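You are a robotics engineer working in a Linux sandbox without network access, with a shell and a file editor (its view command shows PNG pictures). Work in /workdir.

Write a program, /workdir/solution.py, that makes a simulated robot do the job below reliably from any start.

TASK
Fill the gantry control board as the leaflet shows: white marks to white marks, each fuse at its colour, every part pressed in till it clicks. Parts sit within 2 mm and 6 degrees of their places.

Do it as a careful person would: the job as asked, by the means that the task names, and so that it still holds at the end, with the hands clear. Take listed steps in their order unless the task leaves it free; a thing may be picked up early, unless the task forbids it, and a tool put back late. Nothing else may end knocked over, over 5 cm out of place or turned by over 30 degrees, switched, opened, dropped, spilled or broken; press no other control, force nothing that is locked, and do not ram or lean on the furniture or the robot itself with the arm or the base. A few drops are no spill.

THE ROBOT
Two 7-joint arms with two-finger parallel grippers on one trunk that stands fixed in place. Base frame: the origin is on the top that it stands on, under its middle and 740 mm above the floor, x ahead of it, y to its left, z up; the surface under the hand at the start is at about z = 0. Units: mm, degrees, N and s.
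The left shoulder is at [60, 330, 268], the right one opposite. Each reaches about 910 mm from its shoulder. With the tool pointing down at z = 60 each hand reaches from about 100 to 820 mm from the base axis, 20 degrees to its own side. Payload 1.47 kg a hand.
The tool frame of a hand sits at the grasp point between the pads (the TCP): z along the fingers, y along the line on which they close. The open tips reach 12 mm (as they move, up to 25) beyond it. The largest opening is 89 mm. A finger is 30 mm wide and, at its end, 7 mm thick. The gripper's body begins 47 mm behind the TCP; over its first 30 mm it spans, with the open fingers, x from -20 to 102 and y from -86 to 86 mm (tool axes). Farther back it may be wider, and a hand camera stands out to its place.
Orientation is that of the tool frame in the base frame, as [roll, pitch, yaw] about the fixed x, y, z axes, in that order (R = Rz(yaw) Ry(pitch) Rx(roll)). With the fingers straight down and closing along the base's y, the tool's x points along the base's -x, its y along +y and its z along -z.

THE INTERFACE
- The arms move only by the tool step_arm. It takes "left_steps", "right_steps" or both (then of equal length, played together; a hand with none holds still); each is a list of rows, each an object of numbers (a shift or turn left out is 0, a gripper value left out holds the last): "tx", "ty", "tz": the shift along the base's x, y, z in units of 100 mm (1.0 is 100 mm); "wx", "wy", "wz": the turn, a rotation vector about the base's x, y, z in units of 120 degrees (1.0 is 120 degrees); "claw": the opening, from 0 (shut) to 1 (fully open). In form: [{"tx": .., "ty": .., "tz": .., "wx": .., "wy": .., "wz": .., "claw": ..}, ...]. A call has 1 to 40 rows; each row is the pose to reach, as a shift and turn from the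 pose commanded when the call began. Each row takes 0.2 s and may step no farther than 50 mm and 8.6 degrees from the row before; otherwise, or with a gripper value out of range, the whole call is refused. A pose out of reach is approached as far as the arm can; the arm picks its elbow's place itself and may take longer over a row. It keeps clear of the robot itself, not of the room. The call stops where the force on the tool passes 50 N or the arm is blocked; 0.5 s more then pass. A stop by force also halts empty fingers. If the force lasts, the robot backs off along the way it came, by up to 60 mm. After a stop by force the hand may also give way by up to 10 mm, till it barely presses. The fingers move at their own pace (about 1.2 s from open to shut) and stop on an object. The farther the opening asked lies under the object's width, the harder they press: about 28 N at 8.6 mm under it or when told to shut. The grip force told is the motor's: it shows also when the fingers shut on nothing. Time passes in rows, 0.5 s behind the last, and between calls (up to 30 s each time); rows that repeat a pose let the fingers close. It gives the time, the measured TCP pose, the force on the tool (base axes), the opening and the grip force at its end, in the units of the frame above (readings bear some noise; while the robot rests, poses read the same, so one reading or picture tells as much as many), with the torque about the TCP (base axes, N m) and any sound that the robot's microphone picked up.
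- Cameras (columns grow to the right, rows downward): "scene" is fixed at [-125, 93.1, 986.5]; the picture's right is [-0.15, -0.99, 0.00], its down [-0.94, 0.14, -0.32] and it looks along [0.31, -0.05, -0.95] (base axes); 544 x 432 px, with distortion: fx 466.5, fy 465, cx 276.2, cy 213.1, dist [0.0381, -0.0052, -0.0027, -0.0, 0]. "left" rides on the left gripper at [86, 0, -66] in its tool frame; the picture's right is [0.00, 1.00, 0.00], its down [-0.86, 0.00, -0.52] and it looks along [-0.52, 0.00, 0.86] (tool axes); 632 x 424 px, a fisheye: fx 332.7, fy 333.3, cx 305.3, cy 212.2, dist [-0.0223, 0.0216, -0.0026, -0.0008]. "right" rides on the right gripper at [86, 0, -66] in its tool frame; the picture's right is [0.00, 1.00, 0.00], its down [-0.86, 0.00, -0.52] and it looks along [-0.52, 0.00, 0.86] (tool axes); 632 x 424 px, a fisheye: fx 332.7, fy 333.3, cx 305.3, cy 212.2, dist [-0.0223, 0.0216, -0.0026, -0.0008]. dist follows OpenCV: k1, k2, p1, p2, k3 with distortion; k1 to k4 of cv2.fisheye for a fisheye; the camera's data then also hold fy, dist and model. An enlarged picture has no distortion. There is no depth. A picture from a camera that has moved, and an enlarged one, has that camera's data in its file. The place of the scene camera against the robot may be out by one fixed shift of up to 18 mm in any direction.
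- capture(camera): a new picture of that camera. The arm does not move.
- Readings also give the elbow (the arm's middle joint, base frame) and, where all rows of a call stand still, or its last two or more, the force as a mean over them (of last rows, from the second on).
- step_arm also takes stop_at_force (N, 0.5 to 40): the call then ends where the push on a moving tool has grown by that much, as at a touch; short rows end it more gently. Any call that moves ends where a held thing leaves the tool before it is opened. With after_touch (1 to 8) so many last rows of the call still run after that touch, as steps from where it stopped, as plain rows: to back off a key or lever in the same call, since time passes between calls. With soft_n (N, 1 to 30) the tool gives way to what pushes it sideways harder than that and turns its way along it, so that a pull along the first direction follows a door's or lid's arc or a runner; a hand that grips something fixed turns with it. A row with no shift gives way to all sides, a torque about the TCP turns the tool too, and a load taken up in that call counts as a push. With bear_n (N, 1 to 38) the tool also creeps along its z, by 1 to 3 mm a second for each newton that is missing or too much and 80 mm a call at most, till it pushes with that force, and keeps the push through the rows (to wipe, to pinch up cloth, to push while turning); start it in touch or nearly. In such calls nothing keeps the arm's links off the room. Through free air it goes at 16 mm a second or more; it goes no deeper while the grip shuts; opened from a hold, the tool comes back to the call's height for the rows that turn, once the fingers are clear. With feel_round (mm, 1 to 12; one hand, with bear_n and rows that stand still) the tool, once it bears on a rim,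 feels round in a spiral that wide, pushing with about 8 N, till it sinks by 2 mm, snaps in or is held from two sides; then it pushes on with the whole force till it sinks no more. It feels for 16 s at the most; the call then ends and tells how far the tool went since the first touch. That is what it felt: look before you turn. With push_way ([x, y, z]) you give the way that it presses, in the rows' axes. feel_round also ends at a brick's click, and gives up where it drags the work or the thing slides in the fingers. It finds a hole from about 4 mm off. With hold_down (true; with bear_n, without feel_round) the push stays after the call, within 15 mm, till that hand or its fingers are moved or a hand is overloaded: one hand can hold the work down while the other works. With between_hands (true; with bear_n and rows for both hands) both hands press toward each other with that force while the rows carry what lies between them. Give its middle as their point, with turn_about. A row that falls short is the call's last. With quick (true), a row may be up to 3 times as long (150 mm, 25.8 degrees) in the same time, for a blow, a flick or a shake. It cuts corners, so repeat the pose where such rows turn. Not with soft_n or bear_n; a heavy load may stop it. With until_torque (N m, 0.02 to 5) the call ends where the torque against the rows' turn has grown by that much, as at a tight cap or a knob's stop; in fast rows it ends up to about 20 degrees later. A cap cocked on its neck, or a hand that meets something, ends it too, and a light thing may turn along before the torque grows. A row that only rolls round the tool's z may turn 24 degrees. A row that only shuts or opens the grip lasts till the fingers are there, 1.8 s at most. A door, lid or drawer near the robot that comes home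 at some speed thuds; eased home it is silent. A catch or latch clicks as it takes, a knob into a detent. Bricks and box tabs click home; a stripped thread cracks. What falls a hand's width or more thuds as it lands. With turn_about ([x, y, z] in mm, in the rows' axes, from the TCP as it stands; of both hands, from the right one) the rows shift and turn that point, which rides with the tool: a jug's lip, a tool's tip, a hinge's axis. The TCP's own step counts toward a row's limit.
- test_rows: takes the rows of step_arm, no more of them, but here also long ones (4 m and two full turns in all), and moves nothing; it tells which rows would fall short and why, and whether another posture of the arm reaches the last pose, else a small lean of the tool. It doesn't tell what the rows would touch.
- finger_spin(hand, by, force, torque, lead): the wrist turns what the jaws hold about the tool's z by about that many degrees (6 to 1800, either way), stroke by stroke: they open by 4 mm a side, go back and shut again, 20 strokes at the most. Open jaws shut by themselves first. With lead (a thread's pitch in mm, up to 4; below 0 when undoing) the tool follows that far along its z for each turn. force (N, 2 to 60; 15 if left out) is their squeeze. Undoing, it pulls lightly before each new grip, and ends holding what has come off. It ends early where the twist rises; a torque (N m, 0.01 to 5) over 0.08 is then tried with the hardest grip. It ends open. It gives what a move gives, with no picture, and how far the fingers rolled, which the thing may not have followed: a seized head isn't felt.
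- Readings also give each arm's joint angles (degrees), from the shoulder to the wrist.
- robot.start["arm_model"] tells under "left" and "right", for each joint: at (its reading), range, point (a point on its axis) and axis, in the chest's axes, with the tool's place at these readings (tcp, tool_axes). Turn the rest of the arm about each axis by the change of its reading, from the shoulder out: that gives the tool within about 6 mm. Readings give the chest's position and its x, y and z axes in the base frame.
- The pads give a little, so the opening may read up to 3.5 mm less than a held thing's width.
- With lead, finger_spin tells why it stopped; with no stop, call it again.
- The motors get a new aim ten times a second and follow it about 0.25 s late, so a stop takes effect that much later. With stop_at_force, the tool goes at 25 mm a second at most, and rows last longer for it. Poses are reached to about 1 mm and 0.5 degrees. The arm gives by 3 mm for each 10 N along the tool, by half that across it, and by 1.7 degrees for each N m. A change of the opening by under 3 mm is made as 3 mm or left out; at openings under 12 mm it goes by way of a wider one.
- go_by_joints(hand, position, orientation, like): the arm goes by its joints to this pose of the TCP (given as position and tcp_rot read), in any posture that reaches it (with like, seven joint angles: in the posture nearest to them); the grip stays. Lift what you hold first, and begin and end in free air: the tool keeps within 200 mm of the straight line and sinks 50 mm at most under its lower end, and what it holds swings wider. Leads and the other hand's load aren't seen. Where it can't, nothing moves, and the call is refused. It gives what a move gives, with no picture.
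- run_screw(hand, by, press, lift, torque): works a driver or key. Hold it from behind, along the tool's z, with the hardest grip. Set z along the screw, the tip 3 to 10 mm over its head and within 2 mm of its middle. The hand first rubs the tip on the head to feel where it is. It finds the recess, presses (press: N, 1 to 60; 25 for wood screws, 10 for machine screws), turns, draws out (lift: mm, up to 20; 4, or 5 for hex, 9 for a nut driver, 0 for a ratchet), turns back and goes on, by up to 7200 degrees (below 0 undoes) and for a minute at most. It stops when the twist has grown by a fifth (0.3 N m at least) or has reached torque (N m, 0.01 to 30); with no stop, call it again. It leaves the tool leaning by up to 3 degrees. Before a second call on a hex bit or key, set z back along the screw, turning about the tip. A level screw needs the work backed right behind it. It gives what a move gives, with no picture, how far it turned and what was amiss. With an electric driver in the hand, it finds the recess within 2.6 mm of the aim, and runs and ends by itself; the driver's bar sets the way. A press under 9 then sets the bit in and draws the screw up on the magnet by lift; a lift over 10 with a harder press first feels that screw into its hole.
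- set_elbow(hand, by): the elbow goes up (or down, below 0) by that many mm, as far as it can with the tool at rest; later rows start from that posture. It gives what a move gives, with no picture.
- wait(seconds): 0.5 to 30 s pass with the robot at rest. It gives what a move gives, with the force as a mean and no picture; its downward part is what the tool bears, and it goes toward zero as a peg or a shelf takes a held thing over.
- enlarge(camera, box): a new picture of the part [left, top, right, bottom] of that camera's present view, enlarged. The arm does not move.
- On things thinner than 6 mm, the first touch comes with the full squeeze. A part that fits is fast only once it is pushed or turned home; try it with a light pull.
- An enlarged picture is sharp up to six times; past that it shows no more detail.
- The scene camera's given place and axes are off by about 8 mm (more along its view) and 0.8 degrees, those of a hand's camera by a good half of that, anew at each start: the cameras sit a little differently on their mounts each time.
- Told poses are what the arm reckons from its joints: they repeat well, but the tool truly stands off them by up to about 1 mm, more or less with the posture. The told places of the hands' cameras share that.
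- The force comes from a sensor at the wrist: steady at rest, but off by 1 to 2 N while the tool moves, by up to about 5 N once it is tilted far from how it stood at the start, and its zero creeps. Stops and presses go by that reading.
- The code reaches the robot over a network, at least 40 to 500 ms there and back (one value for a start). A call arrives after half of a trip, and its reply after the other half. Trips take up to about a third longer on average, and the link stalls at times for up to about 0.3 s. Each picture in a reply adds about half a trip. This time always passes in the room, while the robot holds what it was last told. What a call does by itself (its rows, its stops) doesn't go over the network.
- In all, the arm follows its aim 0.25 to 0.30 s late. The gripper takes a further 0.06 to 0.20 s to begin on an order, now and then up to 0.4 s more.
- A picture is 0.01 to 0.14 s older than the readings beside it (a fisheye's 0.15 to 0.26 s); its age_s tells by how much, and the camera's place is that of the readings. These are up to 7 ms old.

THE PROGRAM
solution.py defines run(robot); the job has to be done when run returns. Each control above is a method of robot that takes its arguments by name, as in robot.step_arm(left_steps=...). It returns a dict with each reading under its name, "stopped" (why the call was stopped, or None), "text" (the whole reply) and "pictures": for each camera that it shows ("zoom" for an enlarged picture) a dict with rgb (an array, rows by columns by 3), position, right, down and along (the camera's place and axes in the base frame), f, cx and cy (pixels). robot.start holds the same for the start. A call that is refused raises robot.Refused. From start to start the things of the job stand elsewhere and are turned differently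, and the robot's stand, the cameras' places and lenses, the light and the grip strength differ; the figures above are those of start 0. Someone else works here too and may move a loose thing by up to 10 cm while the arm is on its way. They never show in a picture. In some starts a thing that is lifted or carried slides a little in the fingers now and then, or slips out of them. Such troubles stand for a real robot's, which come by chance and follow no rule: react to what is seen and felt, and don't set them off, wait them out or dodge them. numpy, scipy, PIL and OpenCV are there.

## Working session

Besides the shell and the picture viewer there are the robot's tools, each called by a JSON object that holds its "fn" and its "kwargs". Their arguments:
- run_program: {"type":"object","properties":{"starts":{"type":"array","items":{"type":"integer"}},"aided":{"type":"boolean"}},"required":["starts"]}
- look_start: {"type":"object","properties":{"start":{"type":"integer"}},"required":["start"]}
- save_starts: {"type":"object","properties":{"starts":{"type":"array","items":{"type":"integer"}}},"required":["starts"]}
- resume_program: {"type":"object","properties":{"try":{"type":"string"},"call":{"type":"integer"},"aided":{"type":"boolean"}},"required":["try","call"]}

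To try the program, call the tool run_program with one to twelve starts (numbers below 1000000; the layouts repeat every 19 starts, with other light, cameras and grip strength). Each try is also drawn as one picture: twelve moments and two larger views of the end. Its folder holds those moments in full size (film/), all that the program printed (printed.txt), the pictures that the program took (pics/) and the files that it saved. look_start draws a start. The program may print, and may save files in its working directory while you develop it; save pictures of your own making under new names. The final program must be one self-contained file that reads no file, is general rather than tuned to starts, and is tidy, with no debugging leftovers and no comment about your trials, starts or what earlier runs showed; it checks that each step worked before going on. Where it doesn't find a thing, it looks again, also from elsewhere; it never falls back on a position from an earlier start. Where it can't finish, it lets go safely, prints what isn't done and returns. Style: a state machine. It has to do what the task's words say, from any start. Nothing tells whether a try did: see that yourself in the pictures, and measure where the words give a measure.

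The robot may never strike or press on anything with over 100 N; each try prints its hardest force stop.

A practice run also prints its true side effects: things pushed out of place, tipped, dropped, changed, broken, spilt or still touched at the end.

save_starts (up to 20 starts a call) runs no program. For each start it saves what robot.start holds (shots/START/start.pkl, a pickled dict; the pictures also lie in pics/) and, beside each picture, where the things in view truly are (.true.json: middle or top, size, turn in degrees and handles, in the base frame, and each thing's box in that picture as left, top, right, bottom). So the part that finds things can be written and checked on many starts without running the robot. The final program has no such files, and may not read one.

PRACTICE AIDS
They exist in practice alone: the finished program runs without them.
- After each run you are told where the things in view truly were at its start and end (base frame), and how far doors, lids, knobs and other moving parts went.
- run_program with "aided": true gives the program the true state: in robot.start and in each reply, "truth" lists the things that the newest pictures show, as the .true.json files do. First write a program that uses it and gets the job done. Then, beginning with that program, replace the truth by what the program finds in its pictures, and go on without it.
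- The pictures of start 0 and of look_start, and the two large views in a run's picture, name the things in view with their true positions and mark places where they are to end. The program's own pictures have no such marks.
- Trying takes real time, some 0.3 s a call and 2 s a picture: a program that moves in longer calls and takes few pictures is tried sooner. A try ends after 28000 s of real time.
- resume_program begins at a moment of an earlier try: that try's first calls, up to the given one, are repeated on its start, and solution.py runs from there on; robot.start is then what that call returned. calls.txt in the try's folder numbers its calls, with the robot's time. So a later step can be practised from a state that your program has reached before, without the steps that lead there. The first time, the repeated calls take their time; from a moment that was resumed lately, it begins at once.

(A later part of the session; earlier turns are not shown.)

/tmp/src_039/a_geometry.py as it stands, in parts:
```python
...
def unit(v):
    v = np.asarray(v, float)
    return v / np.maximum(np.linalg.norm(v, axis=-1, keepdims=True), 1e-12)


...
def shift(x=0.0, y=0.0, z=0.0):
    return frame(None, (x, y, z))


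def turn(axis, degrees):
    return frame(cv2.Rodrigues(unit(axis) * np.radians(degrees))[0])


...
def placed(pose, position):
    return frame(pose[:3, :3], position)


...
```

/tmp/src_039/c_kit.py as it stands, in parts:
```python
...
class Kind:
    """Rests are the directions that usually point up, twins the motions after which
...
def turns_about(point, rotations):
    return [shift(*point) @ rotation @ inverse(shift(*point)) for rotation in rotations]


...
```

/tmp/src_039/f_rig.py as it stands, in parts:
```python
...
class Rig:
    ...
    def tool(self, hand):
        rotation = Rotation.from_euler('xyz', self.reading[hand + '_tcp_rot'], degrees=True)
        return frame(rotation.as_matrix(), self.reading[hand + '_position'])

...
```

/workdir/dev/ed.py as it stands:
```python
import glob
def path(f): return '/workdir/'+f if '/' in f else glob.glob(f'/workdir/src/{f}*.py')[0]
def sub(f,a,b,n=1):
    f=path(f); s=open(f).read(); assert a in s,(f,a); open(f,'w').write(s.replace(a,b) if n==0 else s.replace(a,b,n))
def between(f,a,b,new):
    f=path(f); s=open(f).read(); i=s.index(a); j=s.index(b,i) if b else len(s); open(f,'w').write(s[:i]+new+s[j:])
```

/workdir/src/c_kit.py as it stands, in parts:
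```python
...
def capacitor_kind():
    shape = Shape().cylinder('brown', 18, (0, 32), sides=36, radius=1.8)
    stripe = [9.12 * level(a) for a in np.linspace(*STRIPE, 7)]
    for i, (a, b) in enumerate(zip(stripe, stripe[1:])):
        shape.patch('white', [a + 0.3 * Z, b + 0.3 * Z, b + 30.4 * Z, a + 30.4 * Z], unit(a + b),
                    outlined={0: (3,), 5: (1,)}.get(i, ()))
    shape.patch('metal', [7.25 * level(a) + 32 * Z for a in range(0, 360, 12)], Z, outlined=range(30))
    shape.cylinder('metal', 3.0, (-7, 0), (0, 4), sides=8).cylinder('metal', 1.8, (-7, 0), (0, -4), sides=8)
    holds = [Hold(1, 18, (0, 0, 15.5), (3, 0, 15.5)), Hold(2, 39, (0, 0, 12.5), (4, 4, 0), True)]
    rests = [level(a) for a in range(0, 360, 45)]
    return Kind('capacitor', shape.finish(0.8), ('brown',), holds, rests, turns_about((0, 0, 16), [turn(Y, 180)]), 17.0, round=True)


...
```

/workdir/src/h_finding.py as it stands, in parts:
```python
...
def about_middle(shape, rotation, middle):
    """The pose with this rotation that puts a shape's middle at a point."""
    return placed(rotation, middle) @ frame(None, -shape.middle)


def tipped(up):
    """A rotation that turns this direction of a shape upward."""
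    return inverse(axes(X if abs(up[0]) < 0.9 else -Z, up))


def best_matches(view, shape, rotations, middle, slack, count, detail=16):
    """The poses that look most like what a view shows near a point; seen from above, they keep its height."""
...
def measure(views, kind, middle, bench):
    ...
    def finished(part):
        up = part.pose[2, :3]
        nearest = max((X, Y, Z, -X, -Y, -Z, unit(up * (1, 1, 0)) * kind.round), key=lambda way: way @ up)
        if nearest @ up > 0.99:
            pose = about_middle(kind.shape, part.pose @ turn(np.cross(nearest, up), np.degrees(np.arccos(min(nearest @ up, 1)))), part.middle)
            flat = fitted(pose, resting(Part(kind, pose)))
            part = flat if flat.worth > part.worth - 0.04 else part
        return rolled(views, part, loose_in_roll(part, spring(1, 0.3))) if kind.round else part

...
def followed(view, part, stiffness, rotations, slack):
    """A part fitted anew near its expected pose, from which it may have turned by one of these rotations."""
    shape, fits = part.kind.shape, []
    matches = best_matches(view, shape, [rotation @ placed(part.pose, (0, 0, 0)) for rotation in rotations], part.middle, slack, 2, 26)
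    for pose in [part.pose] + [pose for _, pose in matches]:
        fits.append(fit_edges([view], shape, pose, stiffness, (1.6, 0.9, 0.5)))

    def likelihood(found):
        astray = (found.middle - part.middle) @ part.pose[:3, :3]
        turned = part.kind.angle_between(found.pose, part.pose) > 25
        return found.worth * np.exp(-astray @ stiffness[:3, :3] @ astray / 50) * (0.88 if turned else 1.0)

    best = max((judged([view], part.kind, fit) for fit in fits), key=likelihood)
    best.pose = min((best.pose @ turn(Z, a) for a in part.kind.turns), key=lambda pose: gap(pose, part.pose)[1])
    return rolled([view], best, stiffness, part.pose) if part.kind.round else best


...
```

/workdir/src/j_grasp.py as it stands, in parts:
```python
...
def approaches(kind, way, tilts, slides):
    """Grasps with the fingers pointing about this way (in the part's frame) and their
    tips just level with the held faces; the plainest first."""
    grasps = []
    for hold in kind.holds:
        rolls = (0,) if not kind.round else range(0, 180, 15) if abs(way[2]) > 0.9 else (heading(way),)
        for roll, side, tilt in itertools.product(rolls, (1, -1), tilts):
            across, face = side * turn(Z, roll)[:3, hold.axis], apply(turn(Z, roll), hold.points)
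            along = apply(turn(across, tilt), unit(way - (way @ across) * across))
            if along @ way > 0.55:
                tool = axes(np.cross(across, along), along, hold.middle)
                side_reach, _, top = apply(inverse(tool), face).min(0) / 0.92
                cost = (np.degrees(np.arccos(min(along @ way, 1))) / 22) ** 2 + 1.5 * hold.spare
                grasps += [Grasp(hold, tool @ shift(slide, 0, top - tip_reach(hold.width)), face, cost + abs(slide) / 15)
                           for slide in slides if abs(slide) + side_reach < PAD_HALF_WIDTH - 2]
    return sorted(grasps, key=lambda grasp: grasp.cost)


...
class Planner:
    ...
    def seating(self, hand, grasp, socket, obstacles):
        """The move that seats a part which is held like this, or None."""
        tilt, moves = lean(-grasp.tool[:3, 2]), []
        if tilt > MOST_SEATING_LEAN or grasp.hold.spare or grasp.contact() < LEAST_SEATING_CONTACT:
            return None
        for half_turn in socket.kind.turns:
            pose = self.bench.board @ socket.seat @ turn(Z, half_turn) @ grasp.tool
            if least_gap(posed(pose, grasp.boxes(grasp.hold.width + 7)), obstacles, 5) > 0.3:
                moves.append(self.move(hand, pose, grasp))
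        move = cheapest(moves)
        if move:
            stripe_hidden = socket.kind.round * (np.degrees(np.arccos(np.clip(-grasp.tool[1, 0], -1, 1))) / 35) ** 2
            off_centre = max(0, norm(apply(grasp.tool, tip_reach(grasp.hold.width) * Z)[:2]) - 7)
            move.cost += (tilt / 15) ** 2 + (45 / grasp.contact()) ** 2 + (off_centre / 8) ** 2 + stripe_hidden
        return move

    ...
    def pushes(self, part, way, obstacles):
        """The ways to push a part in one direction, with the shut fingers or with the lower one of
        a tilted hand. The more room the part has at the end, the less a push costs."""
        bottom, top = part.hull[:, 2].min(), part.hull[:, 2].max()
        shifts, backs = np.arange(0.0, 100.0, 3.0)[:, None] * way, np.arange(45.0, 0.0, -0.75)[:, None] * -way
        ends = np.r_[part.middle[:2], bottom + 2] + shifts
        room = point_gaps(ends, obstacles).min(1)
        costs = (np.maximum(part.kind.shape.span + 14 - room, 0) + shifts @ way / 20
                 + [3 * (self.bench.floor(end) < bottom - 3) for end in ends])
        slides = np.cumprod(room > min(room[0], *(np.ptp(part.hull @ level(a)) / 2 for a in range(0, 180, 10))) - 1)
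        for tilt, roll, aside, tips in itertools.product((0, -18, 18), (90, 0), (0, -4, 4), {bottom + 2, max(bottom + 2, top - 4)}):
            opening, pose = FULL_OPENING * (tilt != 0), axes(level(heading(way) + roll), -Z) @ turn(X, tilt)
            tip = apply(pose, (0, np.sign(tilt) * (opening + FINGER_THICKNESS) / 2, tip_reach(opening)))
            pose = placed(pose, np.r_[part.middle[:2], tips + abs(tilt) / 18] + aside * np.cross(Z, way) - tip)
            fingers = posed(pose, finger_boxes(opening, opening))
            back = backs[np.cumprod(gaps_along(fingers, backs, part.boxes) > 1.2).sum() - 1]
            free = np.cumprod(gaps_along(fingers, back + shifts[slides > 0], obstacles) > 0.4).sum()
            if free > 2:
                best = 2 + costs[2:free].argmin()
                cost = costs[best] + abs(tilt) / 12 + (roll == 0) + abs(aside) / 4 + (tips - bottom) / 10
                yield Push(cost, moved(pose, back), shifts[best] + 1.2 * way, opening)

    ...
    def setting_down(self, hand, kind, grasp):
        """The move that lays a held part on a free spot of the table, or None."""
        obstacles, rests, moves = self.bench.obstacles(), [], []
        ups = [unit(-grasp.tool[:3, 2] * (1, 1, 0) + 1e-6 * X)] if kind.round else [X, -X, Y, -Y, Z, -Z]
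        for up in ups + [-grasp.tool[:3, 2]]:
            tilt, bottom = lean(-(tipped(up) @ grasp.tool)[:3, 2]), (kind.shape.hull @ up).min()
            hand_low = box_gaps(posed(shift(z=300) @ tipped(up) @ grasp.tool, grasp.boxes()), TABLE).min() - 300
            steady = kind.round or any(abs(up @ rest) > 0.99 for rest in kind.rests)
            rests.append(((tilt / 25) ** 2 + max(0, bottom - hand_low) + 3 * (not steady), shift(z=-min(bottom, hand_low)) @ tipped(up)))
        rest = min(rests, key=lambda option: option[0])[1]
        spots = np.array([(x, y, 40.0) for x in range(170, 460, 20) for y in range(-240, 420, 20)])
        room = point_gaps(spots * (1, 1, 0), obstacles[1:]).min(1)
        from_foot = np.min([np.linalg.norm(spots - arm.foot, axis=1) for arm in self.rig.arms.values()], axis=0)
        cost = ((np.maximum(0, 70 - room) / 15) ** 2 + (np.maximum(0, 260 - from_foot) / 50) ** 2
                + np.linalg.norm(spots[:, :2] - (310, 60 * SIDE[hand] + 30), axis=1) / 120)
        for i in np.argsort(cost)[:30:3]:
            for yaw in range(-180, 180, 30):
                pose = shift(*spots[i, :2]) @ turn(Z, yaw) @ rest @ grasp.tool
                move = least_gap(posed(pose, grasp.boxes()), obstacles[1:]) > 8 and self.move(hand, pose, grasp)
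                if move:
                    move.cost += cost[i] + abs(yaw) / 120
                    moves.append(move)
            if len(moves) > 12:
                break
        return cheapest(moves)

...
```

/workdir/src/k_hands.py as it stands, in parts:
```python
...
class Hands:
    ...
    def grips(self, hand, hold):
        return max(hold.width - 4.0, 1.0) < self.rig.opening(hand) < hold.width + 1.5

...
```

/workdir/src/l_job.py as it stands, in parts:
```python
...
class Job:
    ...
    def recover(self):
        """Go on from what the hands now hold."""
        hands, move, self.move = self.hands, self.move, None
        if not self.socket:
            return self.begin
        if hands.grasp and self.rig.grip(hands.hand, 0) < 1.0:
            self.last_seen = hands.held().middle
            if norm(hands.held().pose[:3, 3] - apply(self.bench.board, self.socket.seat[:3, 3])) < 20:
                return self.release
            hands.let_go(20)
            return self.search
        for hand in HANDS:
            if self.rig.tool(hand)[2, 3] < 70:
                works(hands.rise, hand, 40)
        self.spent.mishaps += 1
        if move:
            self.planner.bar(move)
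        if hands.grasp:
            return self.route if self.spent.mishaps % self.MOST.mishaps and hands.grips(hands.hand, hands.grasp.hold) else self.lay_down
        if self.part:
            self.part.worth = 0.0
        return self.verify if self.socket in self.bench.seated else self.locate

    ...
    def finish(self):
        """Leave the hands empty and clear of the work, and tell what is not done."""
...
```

```bash
cd /workdir; cat src/a_geometry.py src/b_shape.py src/e_body.py; dev/build.sh; awk 'length>130 {print FILENAME": "FNR": "length}' src/*.py; python -m pyflakes solution.py 2>&1 | head; python - <<'E'
import ast,re,collections
s=open('/workdir/solution.py').read(); t=ast.parse(s)
names=[n.name for n in ast.walk(t) if isinstance(n,(ast.FunctionDef,ast.ClassDef))]
names+=[x.id for n in t.body if isinstance(n,ast.Assign) for tg in n.targets for x in ast.walk(tg) if isinstance(x,ast.Name)]
for n in sorted(set(names)):
    if len(re.findall(r'\b'+n+r'\b',s))<2: print('unused',n)
E
```

```text
"""Fill the gantry control board as its leaflet shows.

Parts are found by colour and measured by fitting their shapes to the edges in
the hand cameras' pictures. A part that lies on its side is passed from hand to
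hand, so that every part goes into its socket from straight above. Lengths are
in mm, angles in degrees unless a name says otherwise, poses are 4 x 4 matrices.
"""
import itertools
import warnings
from dataclasses import dataclass, field, replace
from functools import cached_property, lru_cache, partial

import cv2
import numpy as np
from scipy.optimize import least_squares
from scipy.sparse.csgraph import dijkstra
from scipy.spatial.transform import Rotation

X, Y, Z = np.eye(3)


# ---------------------------------------------------------------- geometry

def unit(v):
    v = np.asarray(v, float)
    return v / np.maximum(np.linalg.norm(v, axis=-1, keepdims=True), 1e-12)


def norm(v):
    return float(np.linalg.norm(v))


def frame(rotation=None, position=(0, 0, 0)):
    pose = np.eye(4)
    if rotation is not None:
        pose[:3, :3] = rotation
    pose[:3, 3] = position
    return pose


def shift(x=0.0, y=0.0, z=0.0):
    return frame(None, (x, y, z))


def turn(axis, degrees):
    return frame(cv2.Rodrigues(unit(axis) * np.radians(degrees))[0])


def axes(x, z, position=(0, 0, 0)):
    """The pose with this z axis and its x axis as near to x as can be."""
    z = unit(z)
    y = unit(np.cross(z, x))
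    return frame(np.column_stack([np.cross(y, z), y, z]), position)


def inverse(pose):
    return frame(pose[:3, :3].T, -pose[:3, :3].T @ pose[:3, 3])


def apply(pose, points):
    return np.asarray(points, float) @ pose[:3, :3].T + pose[:3, 3]


def squared_up(matrix):
    left, _, right = np.linalg.svd(matrix)
    return left @ right


def twist(step):
    """A pose from three shifts and a rotation vector in degrees."""
    return frame(cv2.Rodrigues(np.radians(step[3:6]))[0], step[:3])


def untwist(pose):
    return np.r_[pose[:3, 3], Rotation.from_matrix(pose[:3, :3]).as_rotvec(degrees=True)]


def gap(a, b):
    """How far two poses are apart, in mm and in degrees."""
    step = untwist(inverse(a) @ b)
    return norm(step[:3]), norm(step[3:])


def moved(pose, by):
    """The pose shifted along the base's axes."""
    return frame(None, by) @ pose


def placed(pose, position):
    return frame(pose[:3, :3], position)


def heading(v):
    return float(np.degrees(np.arctan2(v[1], v[0])))


def level(degrees):
    return np.array([np.cos(np.radians(degrees)), np.sin(np.radians(degrees)), 0.0])


def lean(v):
    """The angle between a direction and straight up."""
    return float(np.degrees(np.arccos(np.clip(unit(v)[2], -1, 1))))


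def wrap(degrees):
    return (degrees + 180.0) % 360.0 - 180.0


# ------------------------------------------------------------------ shapes

SHARP, SMOOTH, PAINT, BRIGHT, DARK = range(5)

# Colours as they show beside a table top of even grey.
PALETTE = {'table': (120, 120, 120), 'white': (215, 210, 195), 'metal': (180, 176, 168), 'pins': (120, 112, 90),
           'black': (50, 50, 48), 'navy': (45, 58, 125), 'shadow': (14, 24, 56), 'purple': (88, 45, 115),
           'green': (55, 135, 70), 'laminate': (38, 74, 53), 'brown': (105, 64, 38), 'pink': (210, 135, 150),
           'yellow': (205, 170, 45), 'blue': (50, 100, 185), 'red': (190, 45, 42), 'print': (95, 94, 90),
           'gold': (135, 105, 60)}


def about(width, middle=0.0):
    return middle - width / 2, middle + width / 2


def block(x, y, z):
    """A box as one row: its middle, its half sizes and its nine axis figures."""
    spans = np.array([x, y, z], float)
    return np.r_[spans.mean(1), np.ptp(spans, axis=1) / 2, np.eye(3).ravel()]


def posed(pose, boxes):
    boxes = np.atleast_2d(boxes)
    return np.c_[apply(pose, boxes[:, :3]), boxes[:, 3:6], (pose[:3, :3] @ boxes[:, 6:].reshape(-1, 3, 3)).reshape(-1, 9)]


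def box_gaps(first, second):
    """The distance, at least, between each pair of boxes; below 0 where they overlap."""
    a, b = first[:, 6:].reshape(-1, 1, 3, 3), second[:, 6:].reshape(1, -1, 3, 3)
    half_a, half_b = first[:, None, 3:6], second[None, :, 3:6]
    rotation = a.transpose(0, 1, 3, 2) @ b
    size = np.abs(rotation)
    offset = ((second[None, :, :3] - first[:, None, :3])[..., None, :] @ a)[..., 0, :]
    along_a = np.abs(offset) - half_a - (size * half_b[..., None, :]).sum(-1)
    along_b = np.abs((offset[..., None] * rotation).sum(-2)) - half_b - (size * half_a[..., None]).sum(-2)
    p, q = [1, 2, 0], [2, 0, 1]
    across = (np.abs(offset[..., q, None] * rotation[..., p, :] - offset[..., p, None] * rotation[..., q, :])
              - half_a[..., p, None] * size[..., q, :] - half_a[..., q, None] * size[..., p, :]
              - half_b[..., None, p] * size[..., q] - half_b[..., None, q] * size[..., p])
    length = np.sqrt(np.maximum(1 - rotation ** 2, 1e-9))
    across = np.where(length > 0.05, across / length, -np.inf).max((-1, -2))
    apart = [np.where(g.max(-1) > 0, np.linalg.norm(np.maximum(g, 0), axis=-1), g.max(-1)) for g in (along_a, along_b)]
    return np.maximum(np.maximum(*apart), across)


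def point_gaps(points, boxes):
    """The distance of each point from each box."""
    local = ((points[:, None] - boxes[None, :, :3])[..., None, :] @ boxes[:, 6:].reshape(-1, 3, 3))[..., 0, :]
    return np.linalg.norm(np.maximum(np.abs(local) - boxes[:, 3:6], 0), axis=-1)


class Shape:
    """Convex solids with flat marks on them, and sample points along their edges."""

    def __init__(self):
        self.lines, self.faces, self.solids, self.corners, self.bumps = [], [], [], [], []

    def prism(self, colour, outline, bottom, top, radius=0.0, smooth=False, foot=True):
        """An upright solid on a counter-clockwise outline. Its edges are rounded by radius; a smooth
        solid has a sharp foot, and upright edges that show only in its silhouette."""
        outline = np.asarray(outline, float)
        low = np.c_[outline, np.full(len(outline), bottom)]
        high = np.c_[outline, np.full(len(outline), top)]
        walls = unit(np.cross(np.roll(low, -1, 0) - low, Z))
        faces, lower_radius = [(high, Z, colour), (low, -Z, colour)], 0.0 if smooth else radius
        for i, wall in enumerate(walls):
            j = (i + 1) % len(walls)
            self.lines.append((high[i], high[j], wall, Z, radius, SHARP))
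            self.lines.append((low[i], high[i] - smooth * radius * Z, wall, walls[i - 1], lower_radius,
                               SMOOTH if smooth else SHARP))
            if foot:
                self.lines.append((low[i], low[j], wall, -Z, lower_radius, SHARP))
            faces.append((np.array([low[i], low[j], high[j], high[i]]), wall, colour))
        self.faces.append(faces)
        limits = np.r_[(walls * low).sum(1), top - smooth * radius, -bottom]
        self.solids.append((np.vstack([walls, Z, -Z]), limits - 0.45 * lower_radius))
        self.corners.append(np.vstack([low, high]))
        return self

    def box(self, colour, x, y, z, **options):
        return self.prism(colour, [(x[0], y[0]), (x[1], y[0]), (x[1], y[1]), (x[0], y[1])], *z, **options)

    def bump(self, x, y, z):
        """A box that is in the fingers' way but has no clear edges."""
        self.bumps.append(block(x, y, z))
        return self

    def cylinder(self, colour, size, z, at=(0, 0), sides=24, **options):
        outline = [size / 2 * level(a)[:2] + at for a in np.arange(sides) * 360 / sides]
        return self.prism(colour, outline, *z, smooth=True, **options)

    def patch(self, colour, corners, normal, outlined=(0, 1, 2, 3)):
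        """A flat mark on a face of the solid that was added last."""
        corners = np.asarray(corners, float)
        kind = {'white': BRIGHT, 'black': DARK, 'shadow': DARK}.get(colour, PAINT)
        for i in outlined:
            a, b = corners[i], corners[(i + 1) % len(corners)]
            out = unit(np.cross(b - a, normal))
            self.lines.append((a, b, normal, out * np.sign(out @ (a - corners.mean(0))), 0.0, kind))
        self.faces[-1].append((corners, normal, colour))
        return self

    def mark(self, colour, x, y, z, facing=1, **options):
        """A rectangular mark; one of x, y and z is a number, the others are spans."""
        spans = [x, y, z]
        flat = next(i for i in range(3) if np.isscalar(spans[i]))
        a, b = (i for i in range(3) if i != flat)
        corners = np.full((4, 3), float(spans[flat]))
        corners[:, a] = np.array(spans[a])[[0, 1, 1, 0]]
        corners[:, b] = np.array(spans[b])[[0, 0, 1, 1]]
        return self.patch(colour, corners, facing * np.eye(3)[flat], **options)

    def finish(self, spacing=1.0):
        """Lay out the sample points and the tables that the other methods use."""
        a, b, first, second, radius, kind = (np.array(column) for column in zip(*self.lines))
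        count = np.maximum(1, (np.linalg.norm(b - a, axis=1) / spacing - 0.7).astype(int))
        self.line = np.repeat(np.arange(len(a)), count)
        self.share = np.concatenate([(np.arange(n) + 1.0) / (n + 1) for n in count])
        self.points = a[self.line] + (b - a)[self.line] * self.share[:, None]
        self.tangent = unit(b - a)[self.line]
        self.first, self.second = first[self.line], second[self.line]
        self.radius, self.kind = radius[self.line], kind[self.line]
        self.normals = np.vstack([normals for normals, _ in self.solids])
        self.offsets = np.concatenate([offsets for _, offsets in self.solids])
        self.starts = np.cumsum([0] + [len(offsets) for _, offsets in self.solids[:-1]])
        self.boxes = np.array([block(*zip(c.min(0), c.max(0))) for c in self.corners] + self.bumps)
        self.hull = np.vstack(self.corners)
        self.low, self.high = self.hull.min(0), self.hull.max(0)
        self.middle, self.span = (self.low + self.high) / 2, norm(self.high - self.low) / 2
        faces = [(solid, *face) for solid, faces in enumerate(self.faces) for face in faces]
        self.face_solid = np.array([face[0] for face in faces])
        self.face_corners = np.vstack([face[1] for face in faces])
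        self.face_starts = np.cumsum([0] + [len(face[1]) for face in faces])
        self.face_normals = np.array([face[2] for face in faces])
        self.face_colours = np.array([PALETTE[face[3]] for face in faces], float)
        dots = [((corner + corners.mean(0)) / 2, normal, colour) for _, corners, normal, colour in faces for corner in corners]
        self.dots, self.dot_normals, self.dot_colours = (np.array(column) for column in zip(*dots))
        return self

    def hides(self, points, eye):
        """Which of these points the solids hide from an eye (all in the shape's frame)."""
        rays = eye - points
        distance = np.linalg.norm(rays, axis=1, keepdims=True)
        depth = (self.offsets - 0.05 - points @ self.normals.T).astype(np.float32)
        slope = (rays / distance @ self.normals.T).astype(np.float32)
        slope[np.abs(slope) < 1e-6] = 1e-6
        reach = depth / slope
        enter = np.maximum.reduceat(np.where(slope < 0, reach, 0), self.starts, axis=1)
        leave = np.minimum.reduceat(np.where(slope > 0, reach, np.inf), self.starts, axis=1)
        return (np.maximum(enter, 0) + 0.1 < np.minimum(leave, distance)).any(1)

    def edges_from(self, eye):
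        """The edge samples that show from an eye: their numbers, places and weights."""
        rays = unit(eye - self.points)
        first, second = (self.first * rays).sum(1), (self.second * rays).sum(1)
        outline = (first > 0) != (second > 0)
        crease = (first > 0.1) & (second > 0.1) & (self.kind == SHARP)
        index = np.flatnonzero(np.where(self.kind >= PAINT, first > 0.2, outline | crease))
        corner = (self.first + self.second)[index]
        side = unit(np.cross(self.tangent[index], rays[index]))
        side *= np.sign((side * corner).sum(1))[:, None]
        side[crease[index]] = unit(corner[crease[index]])
        points = self.points[index] + self.radius[index, None] * (side - corner)
        weight = np.where(crease[index], np.where(self.radius[index] > 0, 0.15, 0.5), 1.0)
        free = ~self.hides(points, eye)
        return index[free], points[free], weight[free]

    def paint(self, canvas, pixels, eye, values):
        """Draw the faces that turn toward an eye (in the shape's frame), given their corners' pixels."""
        pixels = np.round(16 * np.clip(pixels, -3000, 3000)).astype(np.int32)
        front = ((eye - self.face_corners[self.face_starts[:-1]]) * self.face_normals).sum(1) > 0
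        away = np.abs(eye[2] - self.boxes[:, 2]) + 0.01 * np.linalg.norm(eye - self.boxes[:, :3], axis=1)
        order = np.argsort(-away[self.face_solid], kind='stable')
        for i in order[front[order]]:
            cv2.fillConvexPoly(canvas, pixels[self.face_starts[i]:self.face_starts[i + 1]], values[i], cv2.LINE_8, 4)
        return canvas


# ------------------------------------------------------- the robot's body

HANDS = ('left', 'right')
OTHER = {'left': 'right', 'right': 'left'}
SIDE = {'left': 1.0, 'right': -1.0}
FULL_OPENING = 89.0
PAD_HALF_WIDTH, FINGER_THICKNESS = 15.0, 7.0
CAMERA_IN_TOOL = frame(np.column_stack([Y, unit((-0.855, 0, -0.519)), unit((-0.519, 0, 0.855))]), (86, 0, -66))
MAST = np.array([block((-110, 44), about(80), (0, 45)), block((-110, 48), about(48), (0, 100)),
                 block((-200, 0), about(48), (0, 1100))])
TABLE = block((-300, 900), about(2000), (-100, 0))[None]


def tip_reach(opening):
    """How far the fingertips stand beyond the TCP."""
    return 25.1 - 50 + np.sqrt(50 ** 2 - ((opening - 22) / 2) ** 2)


def finger_boxes(narrow, wide):
    """The room that the fingers take between two openings, in the tool's frame."""
    tip, inner, outer = tip_reach(np.clip(22, narrow, wide)), narrow / 2, wide / 2
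    spans = [(about(2 * PAD_HALF_WIDTH), FINGER_THICKNESS, (tip - 41, tip)), (about(17), 13.0, (tip - 36, tip - 7))]
    return np.array([block(x, (side * inner, side * (outer + thickness)), z)
                     for x, thickness, z in spans for side in (1, -1)])


def palm_boxes(opening):
    """The gripper above its fingers, with the camera and the wrist, in the tool's frame."""
    return np.array([block(about(28), about(opening + 36), (-48, tip_reach(opening) - 34)),
                     block(about(18), about(104 + 0.8 * opening), (-88, -24)),
                     block((-26, 33), about(104), (-100, -44)), block((-37, 37), about(104), (-150, -100)),
                     block((-58, -26), about(42), (-120, -75)), block((72, 110), about(46), (-100, -55)),
                     block((30, 85), about(14), (-128, -85))])


def finger_shape(opening):
    """What the fingers hide from a camera."""
    shape = Shape()
    for box in np.vstack([finger_boxes(opening, opening), palm_boxes(opening)[1:3]]):
        shape.box('black', *zip(box[:3] - box[3:6] - 1.0, box[:3] + box[3:6] + 1.0))
    return shape.finish(1000.0)


class Arm:
    """The kinematics of one arm, and balls that stand for its links."""

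    # Each ball: the joints before it, its place when all joints read 0 (from the
    # arm's foot, y toward the robot's middle) and its radius.
    BALLS = ([(0, (0, 0, z), 73 if z < 60 else 66) for z in (10, 45, 85, 125, 160, 195)]
             + [(1, (0, y, z), 66) for y, z in ((0, 230), (-5, 270), (35, 268))]
             + [(2, (0, 72, z), 56) for z in (262, 305, 350, 395)] + [(2, (0, 15, 430), 56)]
             + [(3, (10, 0, 495), 52), (3, (52, 0, 561), 58), (4, (45, 55, 561), 50), (4, (45, -55, 561), 50)]
             + [(4, (-25, 0, z), 48) for z in (640, 690, 740)]
             + [(5, (-25, 0, 790), 48), (5, (-25, 0, 845), 58), (5, (-25, 35, 900), 48), (5, (-25, -35, 900), 48)]
             + [(6, (-101, 0, z), 46) for z in (880, 920, 960, 1000)])

    def __init__(self, hand, start):
        model, chest = start['arm_model'][hand], np.array(start['chest position'])
        self.limits = np.array(model['range'], float)
        self.points, self.axes = np.array(model['point']) + chest, unit(model['axis'])
        links = self.links(-np.array(model['at']))
        self.tool = links[7] @ frame(squared_up(np.array(model['tool_axes']).T), np.array(model['tcp']) + chest)
        self.points = np.array([apply(link, point) for link, point in zip(links, self.points)])
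        self.axes = np.array([link[:3, :3] @ axis for link, axis in zip(links, self.axes)])
        self.foot, self.side = self.points[0] * (1, 1, 0), SIDE[hand]
        self.ball_links = np.array([ball[0] for ball in self.BALLS])
        self.ball_places = np.array([ball[1] for ball in self.BALLS]) * (1, -self.side, 1) + self.foot
        self.radii = np.array([ball[2] for ball in self.BALLS], float)

    def links(self, joints):
        links = [np.eye(4)]
        for point, axis, angle in zip(self.points, self.axes, np.radians(joints)):
            rotation = cv2.Rodrigues(axis * angle)[0]
            links.append(links[-1] @ frame(rotation, point - rotation @ point))
        return np.array(links)

    def pose(self, joints):
        return self.links(joints)[7] @ self.tool

    def balls(self, joints):
        links = self.links(joints)[self.ball_links]
        return (links[:, :3, :3] @ self.ball_places[..., None])[..., 0] + links[:, :3, 3]

    def solve(self, pose, near=None):
        """Joint angles for a tool pose, well inside their limits, or None. Without
        angles to stay near, the elbow is up and the wrist as straight as it can be."""
        if near is not None:
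            return self.settle(pose, np.array(near, float), False)
        wrist = pose[:3, 3] - 220 * pose[:3, 2] - self.foot
        far = norm(wrist[:2])
        joints = np.array([-self.side * heading(wrist), (far - 330) / 8, 0, np.clip(215 - far / 4.5, 60, 170), 0, 50, 0])
        flange = self.links(joints)[4][:3, :3].T @ pose[:3, 2]
        options = []
        for roll, bend in itertools.product(range(-120, 121, 30), range(-20, 141, 20)):
            trial = np.r_[0, 0, 0, 0, roll, bend]
            direction = turn(self.axes[4], roll)[:3, :3] @ turn(self.axes[5], bend)[:3, :3] @ self.tool[:3, 2]
            options.append((direction @ flange - abs(roll) / 3000, trial[4], trial[5]))
        joints[4:6] = max(options)[1:]
        rest = self.pose(joints)[:3, :3].T @ pose[:3, 0]
        joints[6] = heading(rest) * np.sign(self.axes[6] @ self.tool[:3, 2])
        return self.settle(pose, joints, True)

    def settle(self, pose, joints, straighten):
        ease = np.array([1, 1, 0.5, 1, 0.8, 1, 1])
        for count in range(40):
            links = self.links(joints)
            now = links[7] @ self.tool
            error = np.r_[(pose - now)[:3, 3] / 300, cv2.Rodrigues(pose[:3, :3] @ now[:3, :3].T)[0].ravel()]
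            shaping = straighten and count < 8
            if norm(error) < 1e-3 and not shaping:
                inside = (joints > self.limits[:, 0] + (6, 4, 6, 8, 6, 4, 8)) & (joints < self.limits[:, 1] - (6, 4, 6, 3, 6, 4, 8))
                return joints if inside.all() else None
            spin = (links[:7, :3, :3] @ self.axes[..., None])[..., 0]
            pivots = (links[:7, :3, :3] @ self.points[..., None])[..., 0] + links[:7, :3, 3]
            slopes = np.c_[np.cross(spin, now[:3, 3] - pivots) / 300, spin].T * ease
            wish = -np.radians(joints) * (0, 0, 0.8, 0, 0.05, 0, 0) * shaping
            step = wish + slopes.T @ np.linalg.solve(slopes @ slopes.T + 1e-4 * np.eye(6), error - slopes @ wish)
            joints = joints + np.degrees(ease * step * min(1.0, 0.5 / max(np.abs(step).max(), 1e-9)))
            if straighten:
                joints[[0, 2, 4, 6]] = wrap(joints[[0, 2, 4, 6]])
        return None
2733 solution.py
src/c_kit.py: 114: 132
src/e_body.py: 113: 132
src/h_finding.py: 359: 142
src/h_finding.py: 375: 135
src/j_grasp.py: 219: 132
src/j_grasp.py: 281: 137
src/l_job.py: 236: 136
python3.13: No module named pyflakes
```

```bash
cd /workdir/dev; python - <<'E'
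from ed import *
sub('c',"""    return Kind('capacitor', shape.finish(0.8), ('brown',), holds, rests, turns_about((0, 0, 16), [turn(Y, 180)]), 17.0, round=True)""",
"""    twins = turns_about((0, 0, 16), [turn(Y, 180)])
    return Kind('capacitor', shape.finish(0.8), ('brown',), holds, rests, twins, 17.0, round=True)""")
sub('e',"""                inside = (joints > self.limits[:, 0] + (6, 4, 6, 8, 6, 4, 8)) & (joints < self.limits[:, 1] - (6, 4, 6, 3, 6, 4, 8))
                return joints if inside.all() else None""","""                low, high = self.limits.T + self.MARGINS
                return joints if ((joints > low) & (joints < high)).all() else None""")
sub('e',"""(880, 920, 960, 1000)])
""","""(880, 920, 960, 1000)])
    MARGINS = np.array([(6, 4, 6, 8, 6, 4, 8), (-6, -4, -6, -3, -6, -4, -8)])
""")
sub('h',"""            pose = about_middle(kind.shape, part.pose @ turn(np.cross(nearest, up), np.degrees(np.arccos(min(nearest @ up, 1)))), part.middle)
""","""            pose = about_middle(kind.shape, part.pose @ turn(np.cross(nearest, up), angle(nearest, up)), part.middle)
""")
sub('h',"""    matches = best_matches(view, shape, [rotation @ placed(part.pose, (0, 0, 0)) for rotation in rotations], part.middle, slack, 2, 26)
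""","""    rotations = [rotation @ placed(part.pose, (0, 0, 0)) for rotation in rotations]
    matches = best_matches(view, shape, rotations, part.middle, slack, 2, 26)
""")
sub('a','''def lean(v):
    """The angle between a direction and straight up."""
    return float(np.degrees(np.arccos(np.clip(unit(v)[2], -1, 1))))
''','''def angle(first, second):
    return float(np.degrees(np.arccos(np.clip(unit(first) @ unit(second), -1, 1))))


def lean(v):
    """The angle between a direction and straight up."""
    return angle(v, Z)
''')
sub('j',"cost = (np.degrees(np.arccos(min(along @ way, 1))) / 22) ** 2","cost = (angle(along, way) / 22) ** 2")
sub('j',"socket.kind.round * (np.degrees(np.arccos(np.clip(-grasp.tool[1, 0], -1, 1))) / 35) ** 2","socket.kind.round * (angle(grasp.tool[:3, 0], -Y) / 35) ** 2")
sub('j',"""        for tilt, roll, aside, tips in itertools.product((0, -18, 18), (90, 0), (0, -4, 4), {bottom + 2, max(bottom + 2, top - 4)}):
""","""        heights = {bottom + 2, max(bottom + 2, top - 4)}
        for tilt, roll, aside, tips in itertools.product((0, -18, 18), (90, 0), (0, -4, 4), heights):
""")
sub('j',"""            rests.append(((tilt / 25) ** 2 + max(0, bottom - hand_low) + 3 * (not steady), shift(z=-min(bottom, hand_low)) @ tipped(up)))
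""","""            cost = (tilt / 25) ** 2 + max(0, bottom - hand_low) + 3 * (not steady)
            rests.append((cost, shift(z=-min(bottom, hand_low)) @ tipped(up)))
""")
sub('l',"""            return self.route if self.spent.mishaps % self.MOST.mishaps and hands.grips(hands.hand, hands.grasp.hold) else self.lay_down
""","""            worth_keeping = self.spent.mishaps % self.MOST.mishaps and hands.grips(hands.hand, hands.grasp.hold)
            return self.route if worth_keeping else self.lay_down
""")
E
cd ..; grep -n "\bangle\b" src/*.py
```

```text
src/a_geometry.py:101:def angle(first, second):
src/a_geometry.py:106:    """The angle between a direction and straight up."""
src/a_geometry.py:107:    return angle(v, Z)
src/e_body.py:75:        for point, axis, angle in zip(self.points, self.axes, np.radians(joints)):
src/e_body.py:76:            rotation = cv2.Rodrigues(axis * angle)[0]
src/f_rig.py:123:        distance, angle = gap(self.tool(hand), pose)
src/f_rig.py:124:        if stopped or max(distance, angle) > 2.0:
src/f_rig.py:128:        if max(distance, angle) > slack:
src/f_rig.py:145:        angle = np.arctan2(norm(local[:2]), local[2])
src/f_rig.py:146:        bent = angle * (1 + np.asarray(lens['dist']) @ angle ** np.arange(2, 9, 2))
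src/h_finding.py:59:    """The direction of the edge at each pixel, as a vector at twice its angle that is short where there is none."""
src/h_finding.py:359:            pose = about_middle(kind.shape, part.pose @ turn(np.cross(nearest, up), angle(nearest, up)), part.middle)
src/j_grasp.py:61:                cost = (angle(along, way) / 22) ** 2 + 1.5 * hold.spare
src/j_grasp.py:154:            stripe_hidden = socket.kind.round * (angle(grasp.tool[:3, 0], -Y) / 35) ** 2
src/l_job.py:144:            distance, angle = gap(part.pose, seen.pose)
src/l_job.py:146:            if distance < 2.5 and angle < 12:
```

```bash
cd /workdir; sed -i 's/def angle(first/def angle_to(first/; s/return angle(v, Z)/return angle_to(v, Z)/' src/a_geometry.py; sed -i 's/ angle(nearest, up)/ angle_to(nearest, up)/' src/h_finding.py; sed -i 's/(angle(along/(angle_to(along/; s/(angle(grasp/(angle_to(grasp/' src/j_grasp.py; dev/build.sh; awk 'length>130 {print FILENAME": "FNR": "length}' src/*.py; cd dev; cat t_kin.py | head -30; timeout 500 python t_kin.py '[3]' | tail -15 | cut -c1-200; cp -r ../src /tmp/src_040
```

```text
2743 solution.py
"""the whole job on a kinematic stand-in for the robot, with true places instead of vision"""
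from lib import *
import traceback
def true_bench(s):
    T=truth(s); N={t['name']:t for t in T}
    off=np.array(N['white puzzle piece']['centre'][:2])-(380,-368) if 'white puzzle piece' in N else np.array(N['dark output flange']['centre'][:2])-(302,550)
    board=shift(*(off+(295,40))); h=N['pink parts holder']
    holder=shift(*h['centre'][:2])@turn(Z,h['yaw']+90)
    if 'control board leaflet' in N: l=N['control board leaflet']; leaflet=shift(*l['centre'][:2])@turn(Z,wrap(2*(l['yaw']+90))/2)@shift(-96)
    else: leaflet=board@shift(185,0)
    parts=[]
    for k,t in true_parts(s):
        R=turn(Z,t['yaw']+90)
        if t['tilt']>45: R=R@(turn(X,90) if 'fuse' in k.name else turn(Y,90))
        p=about_middle(k.shape,R,t['centre']); low=apply(p,k.shape.hull)[:,2].min(); f=max(t['foot_top_z'][0],0)
        parts.append(Part(k,moved(p,(f-low)*Z),.9))
    return board,leaflet,holder,parts
class Eye:
    def __init__(s,e): s.eye=e
class Fake:
    class Refused(Exception): pass
    def __init__(s,n):
        s.start=pickle.load(open(f'/workdir/shots/{n}/start.pkl','rb')); s.arms={h:Arm(h,s.start) for h in HANDS}
        s.j={h:np.array(s.start[h+'_joint angles'],float) for h in HANDS}; s.w={h:88. for h in HANDS}; s.t=0; s.job=None; s.worst={}
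        s.p={h:s.arms[h].pose(s.j[h]) for h in HANDS}
    def reply(s):
        r={'stopped':None,'time':s.t}
        for h in HANDS:
            a=pose_arguments(s.p[h]); r.update({h+'_position':a['position'],h+'_tcp_rot':a['orientation'],h+'_joint angles':s.j[h].tolist(),h+'_gripper_width':s.w[h]})
        return r
All parts are seated.
== 3: 13 done, robot 703 s, cpu 70 s
  stations 5+5 t=66
  20 A      yellow fu [ 237. -132.    3.] right cost 11.5 tilt 0 A74 +13 other j1 -20 spare LAY
  10 A      red fuse  [244.  48.  15.] left cost 20.9 tilt 48 A13 +6 other j1 -20 LAY
  RELAY A   relay     [370. 276.  17.] left cost 0.1 tilt 0 A394 +13 other j1 -20
  RELAY B   relay     [184. 131.  18.] right cost 0.3 tilt 0 A394 +13 other j1 -20
```

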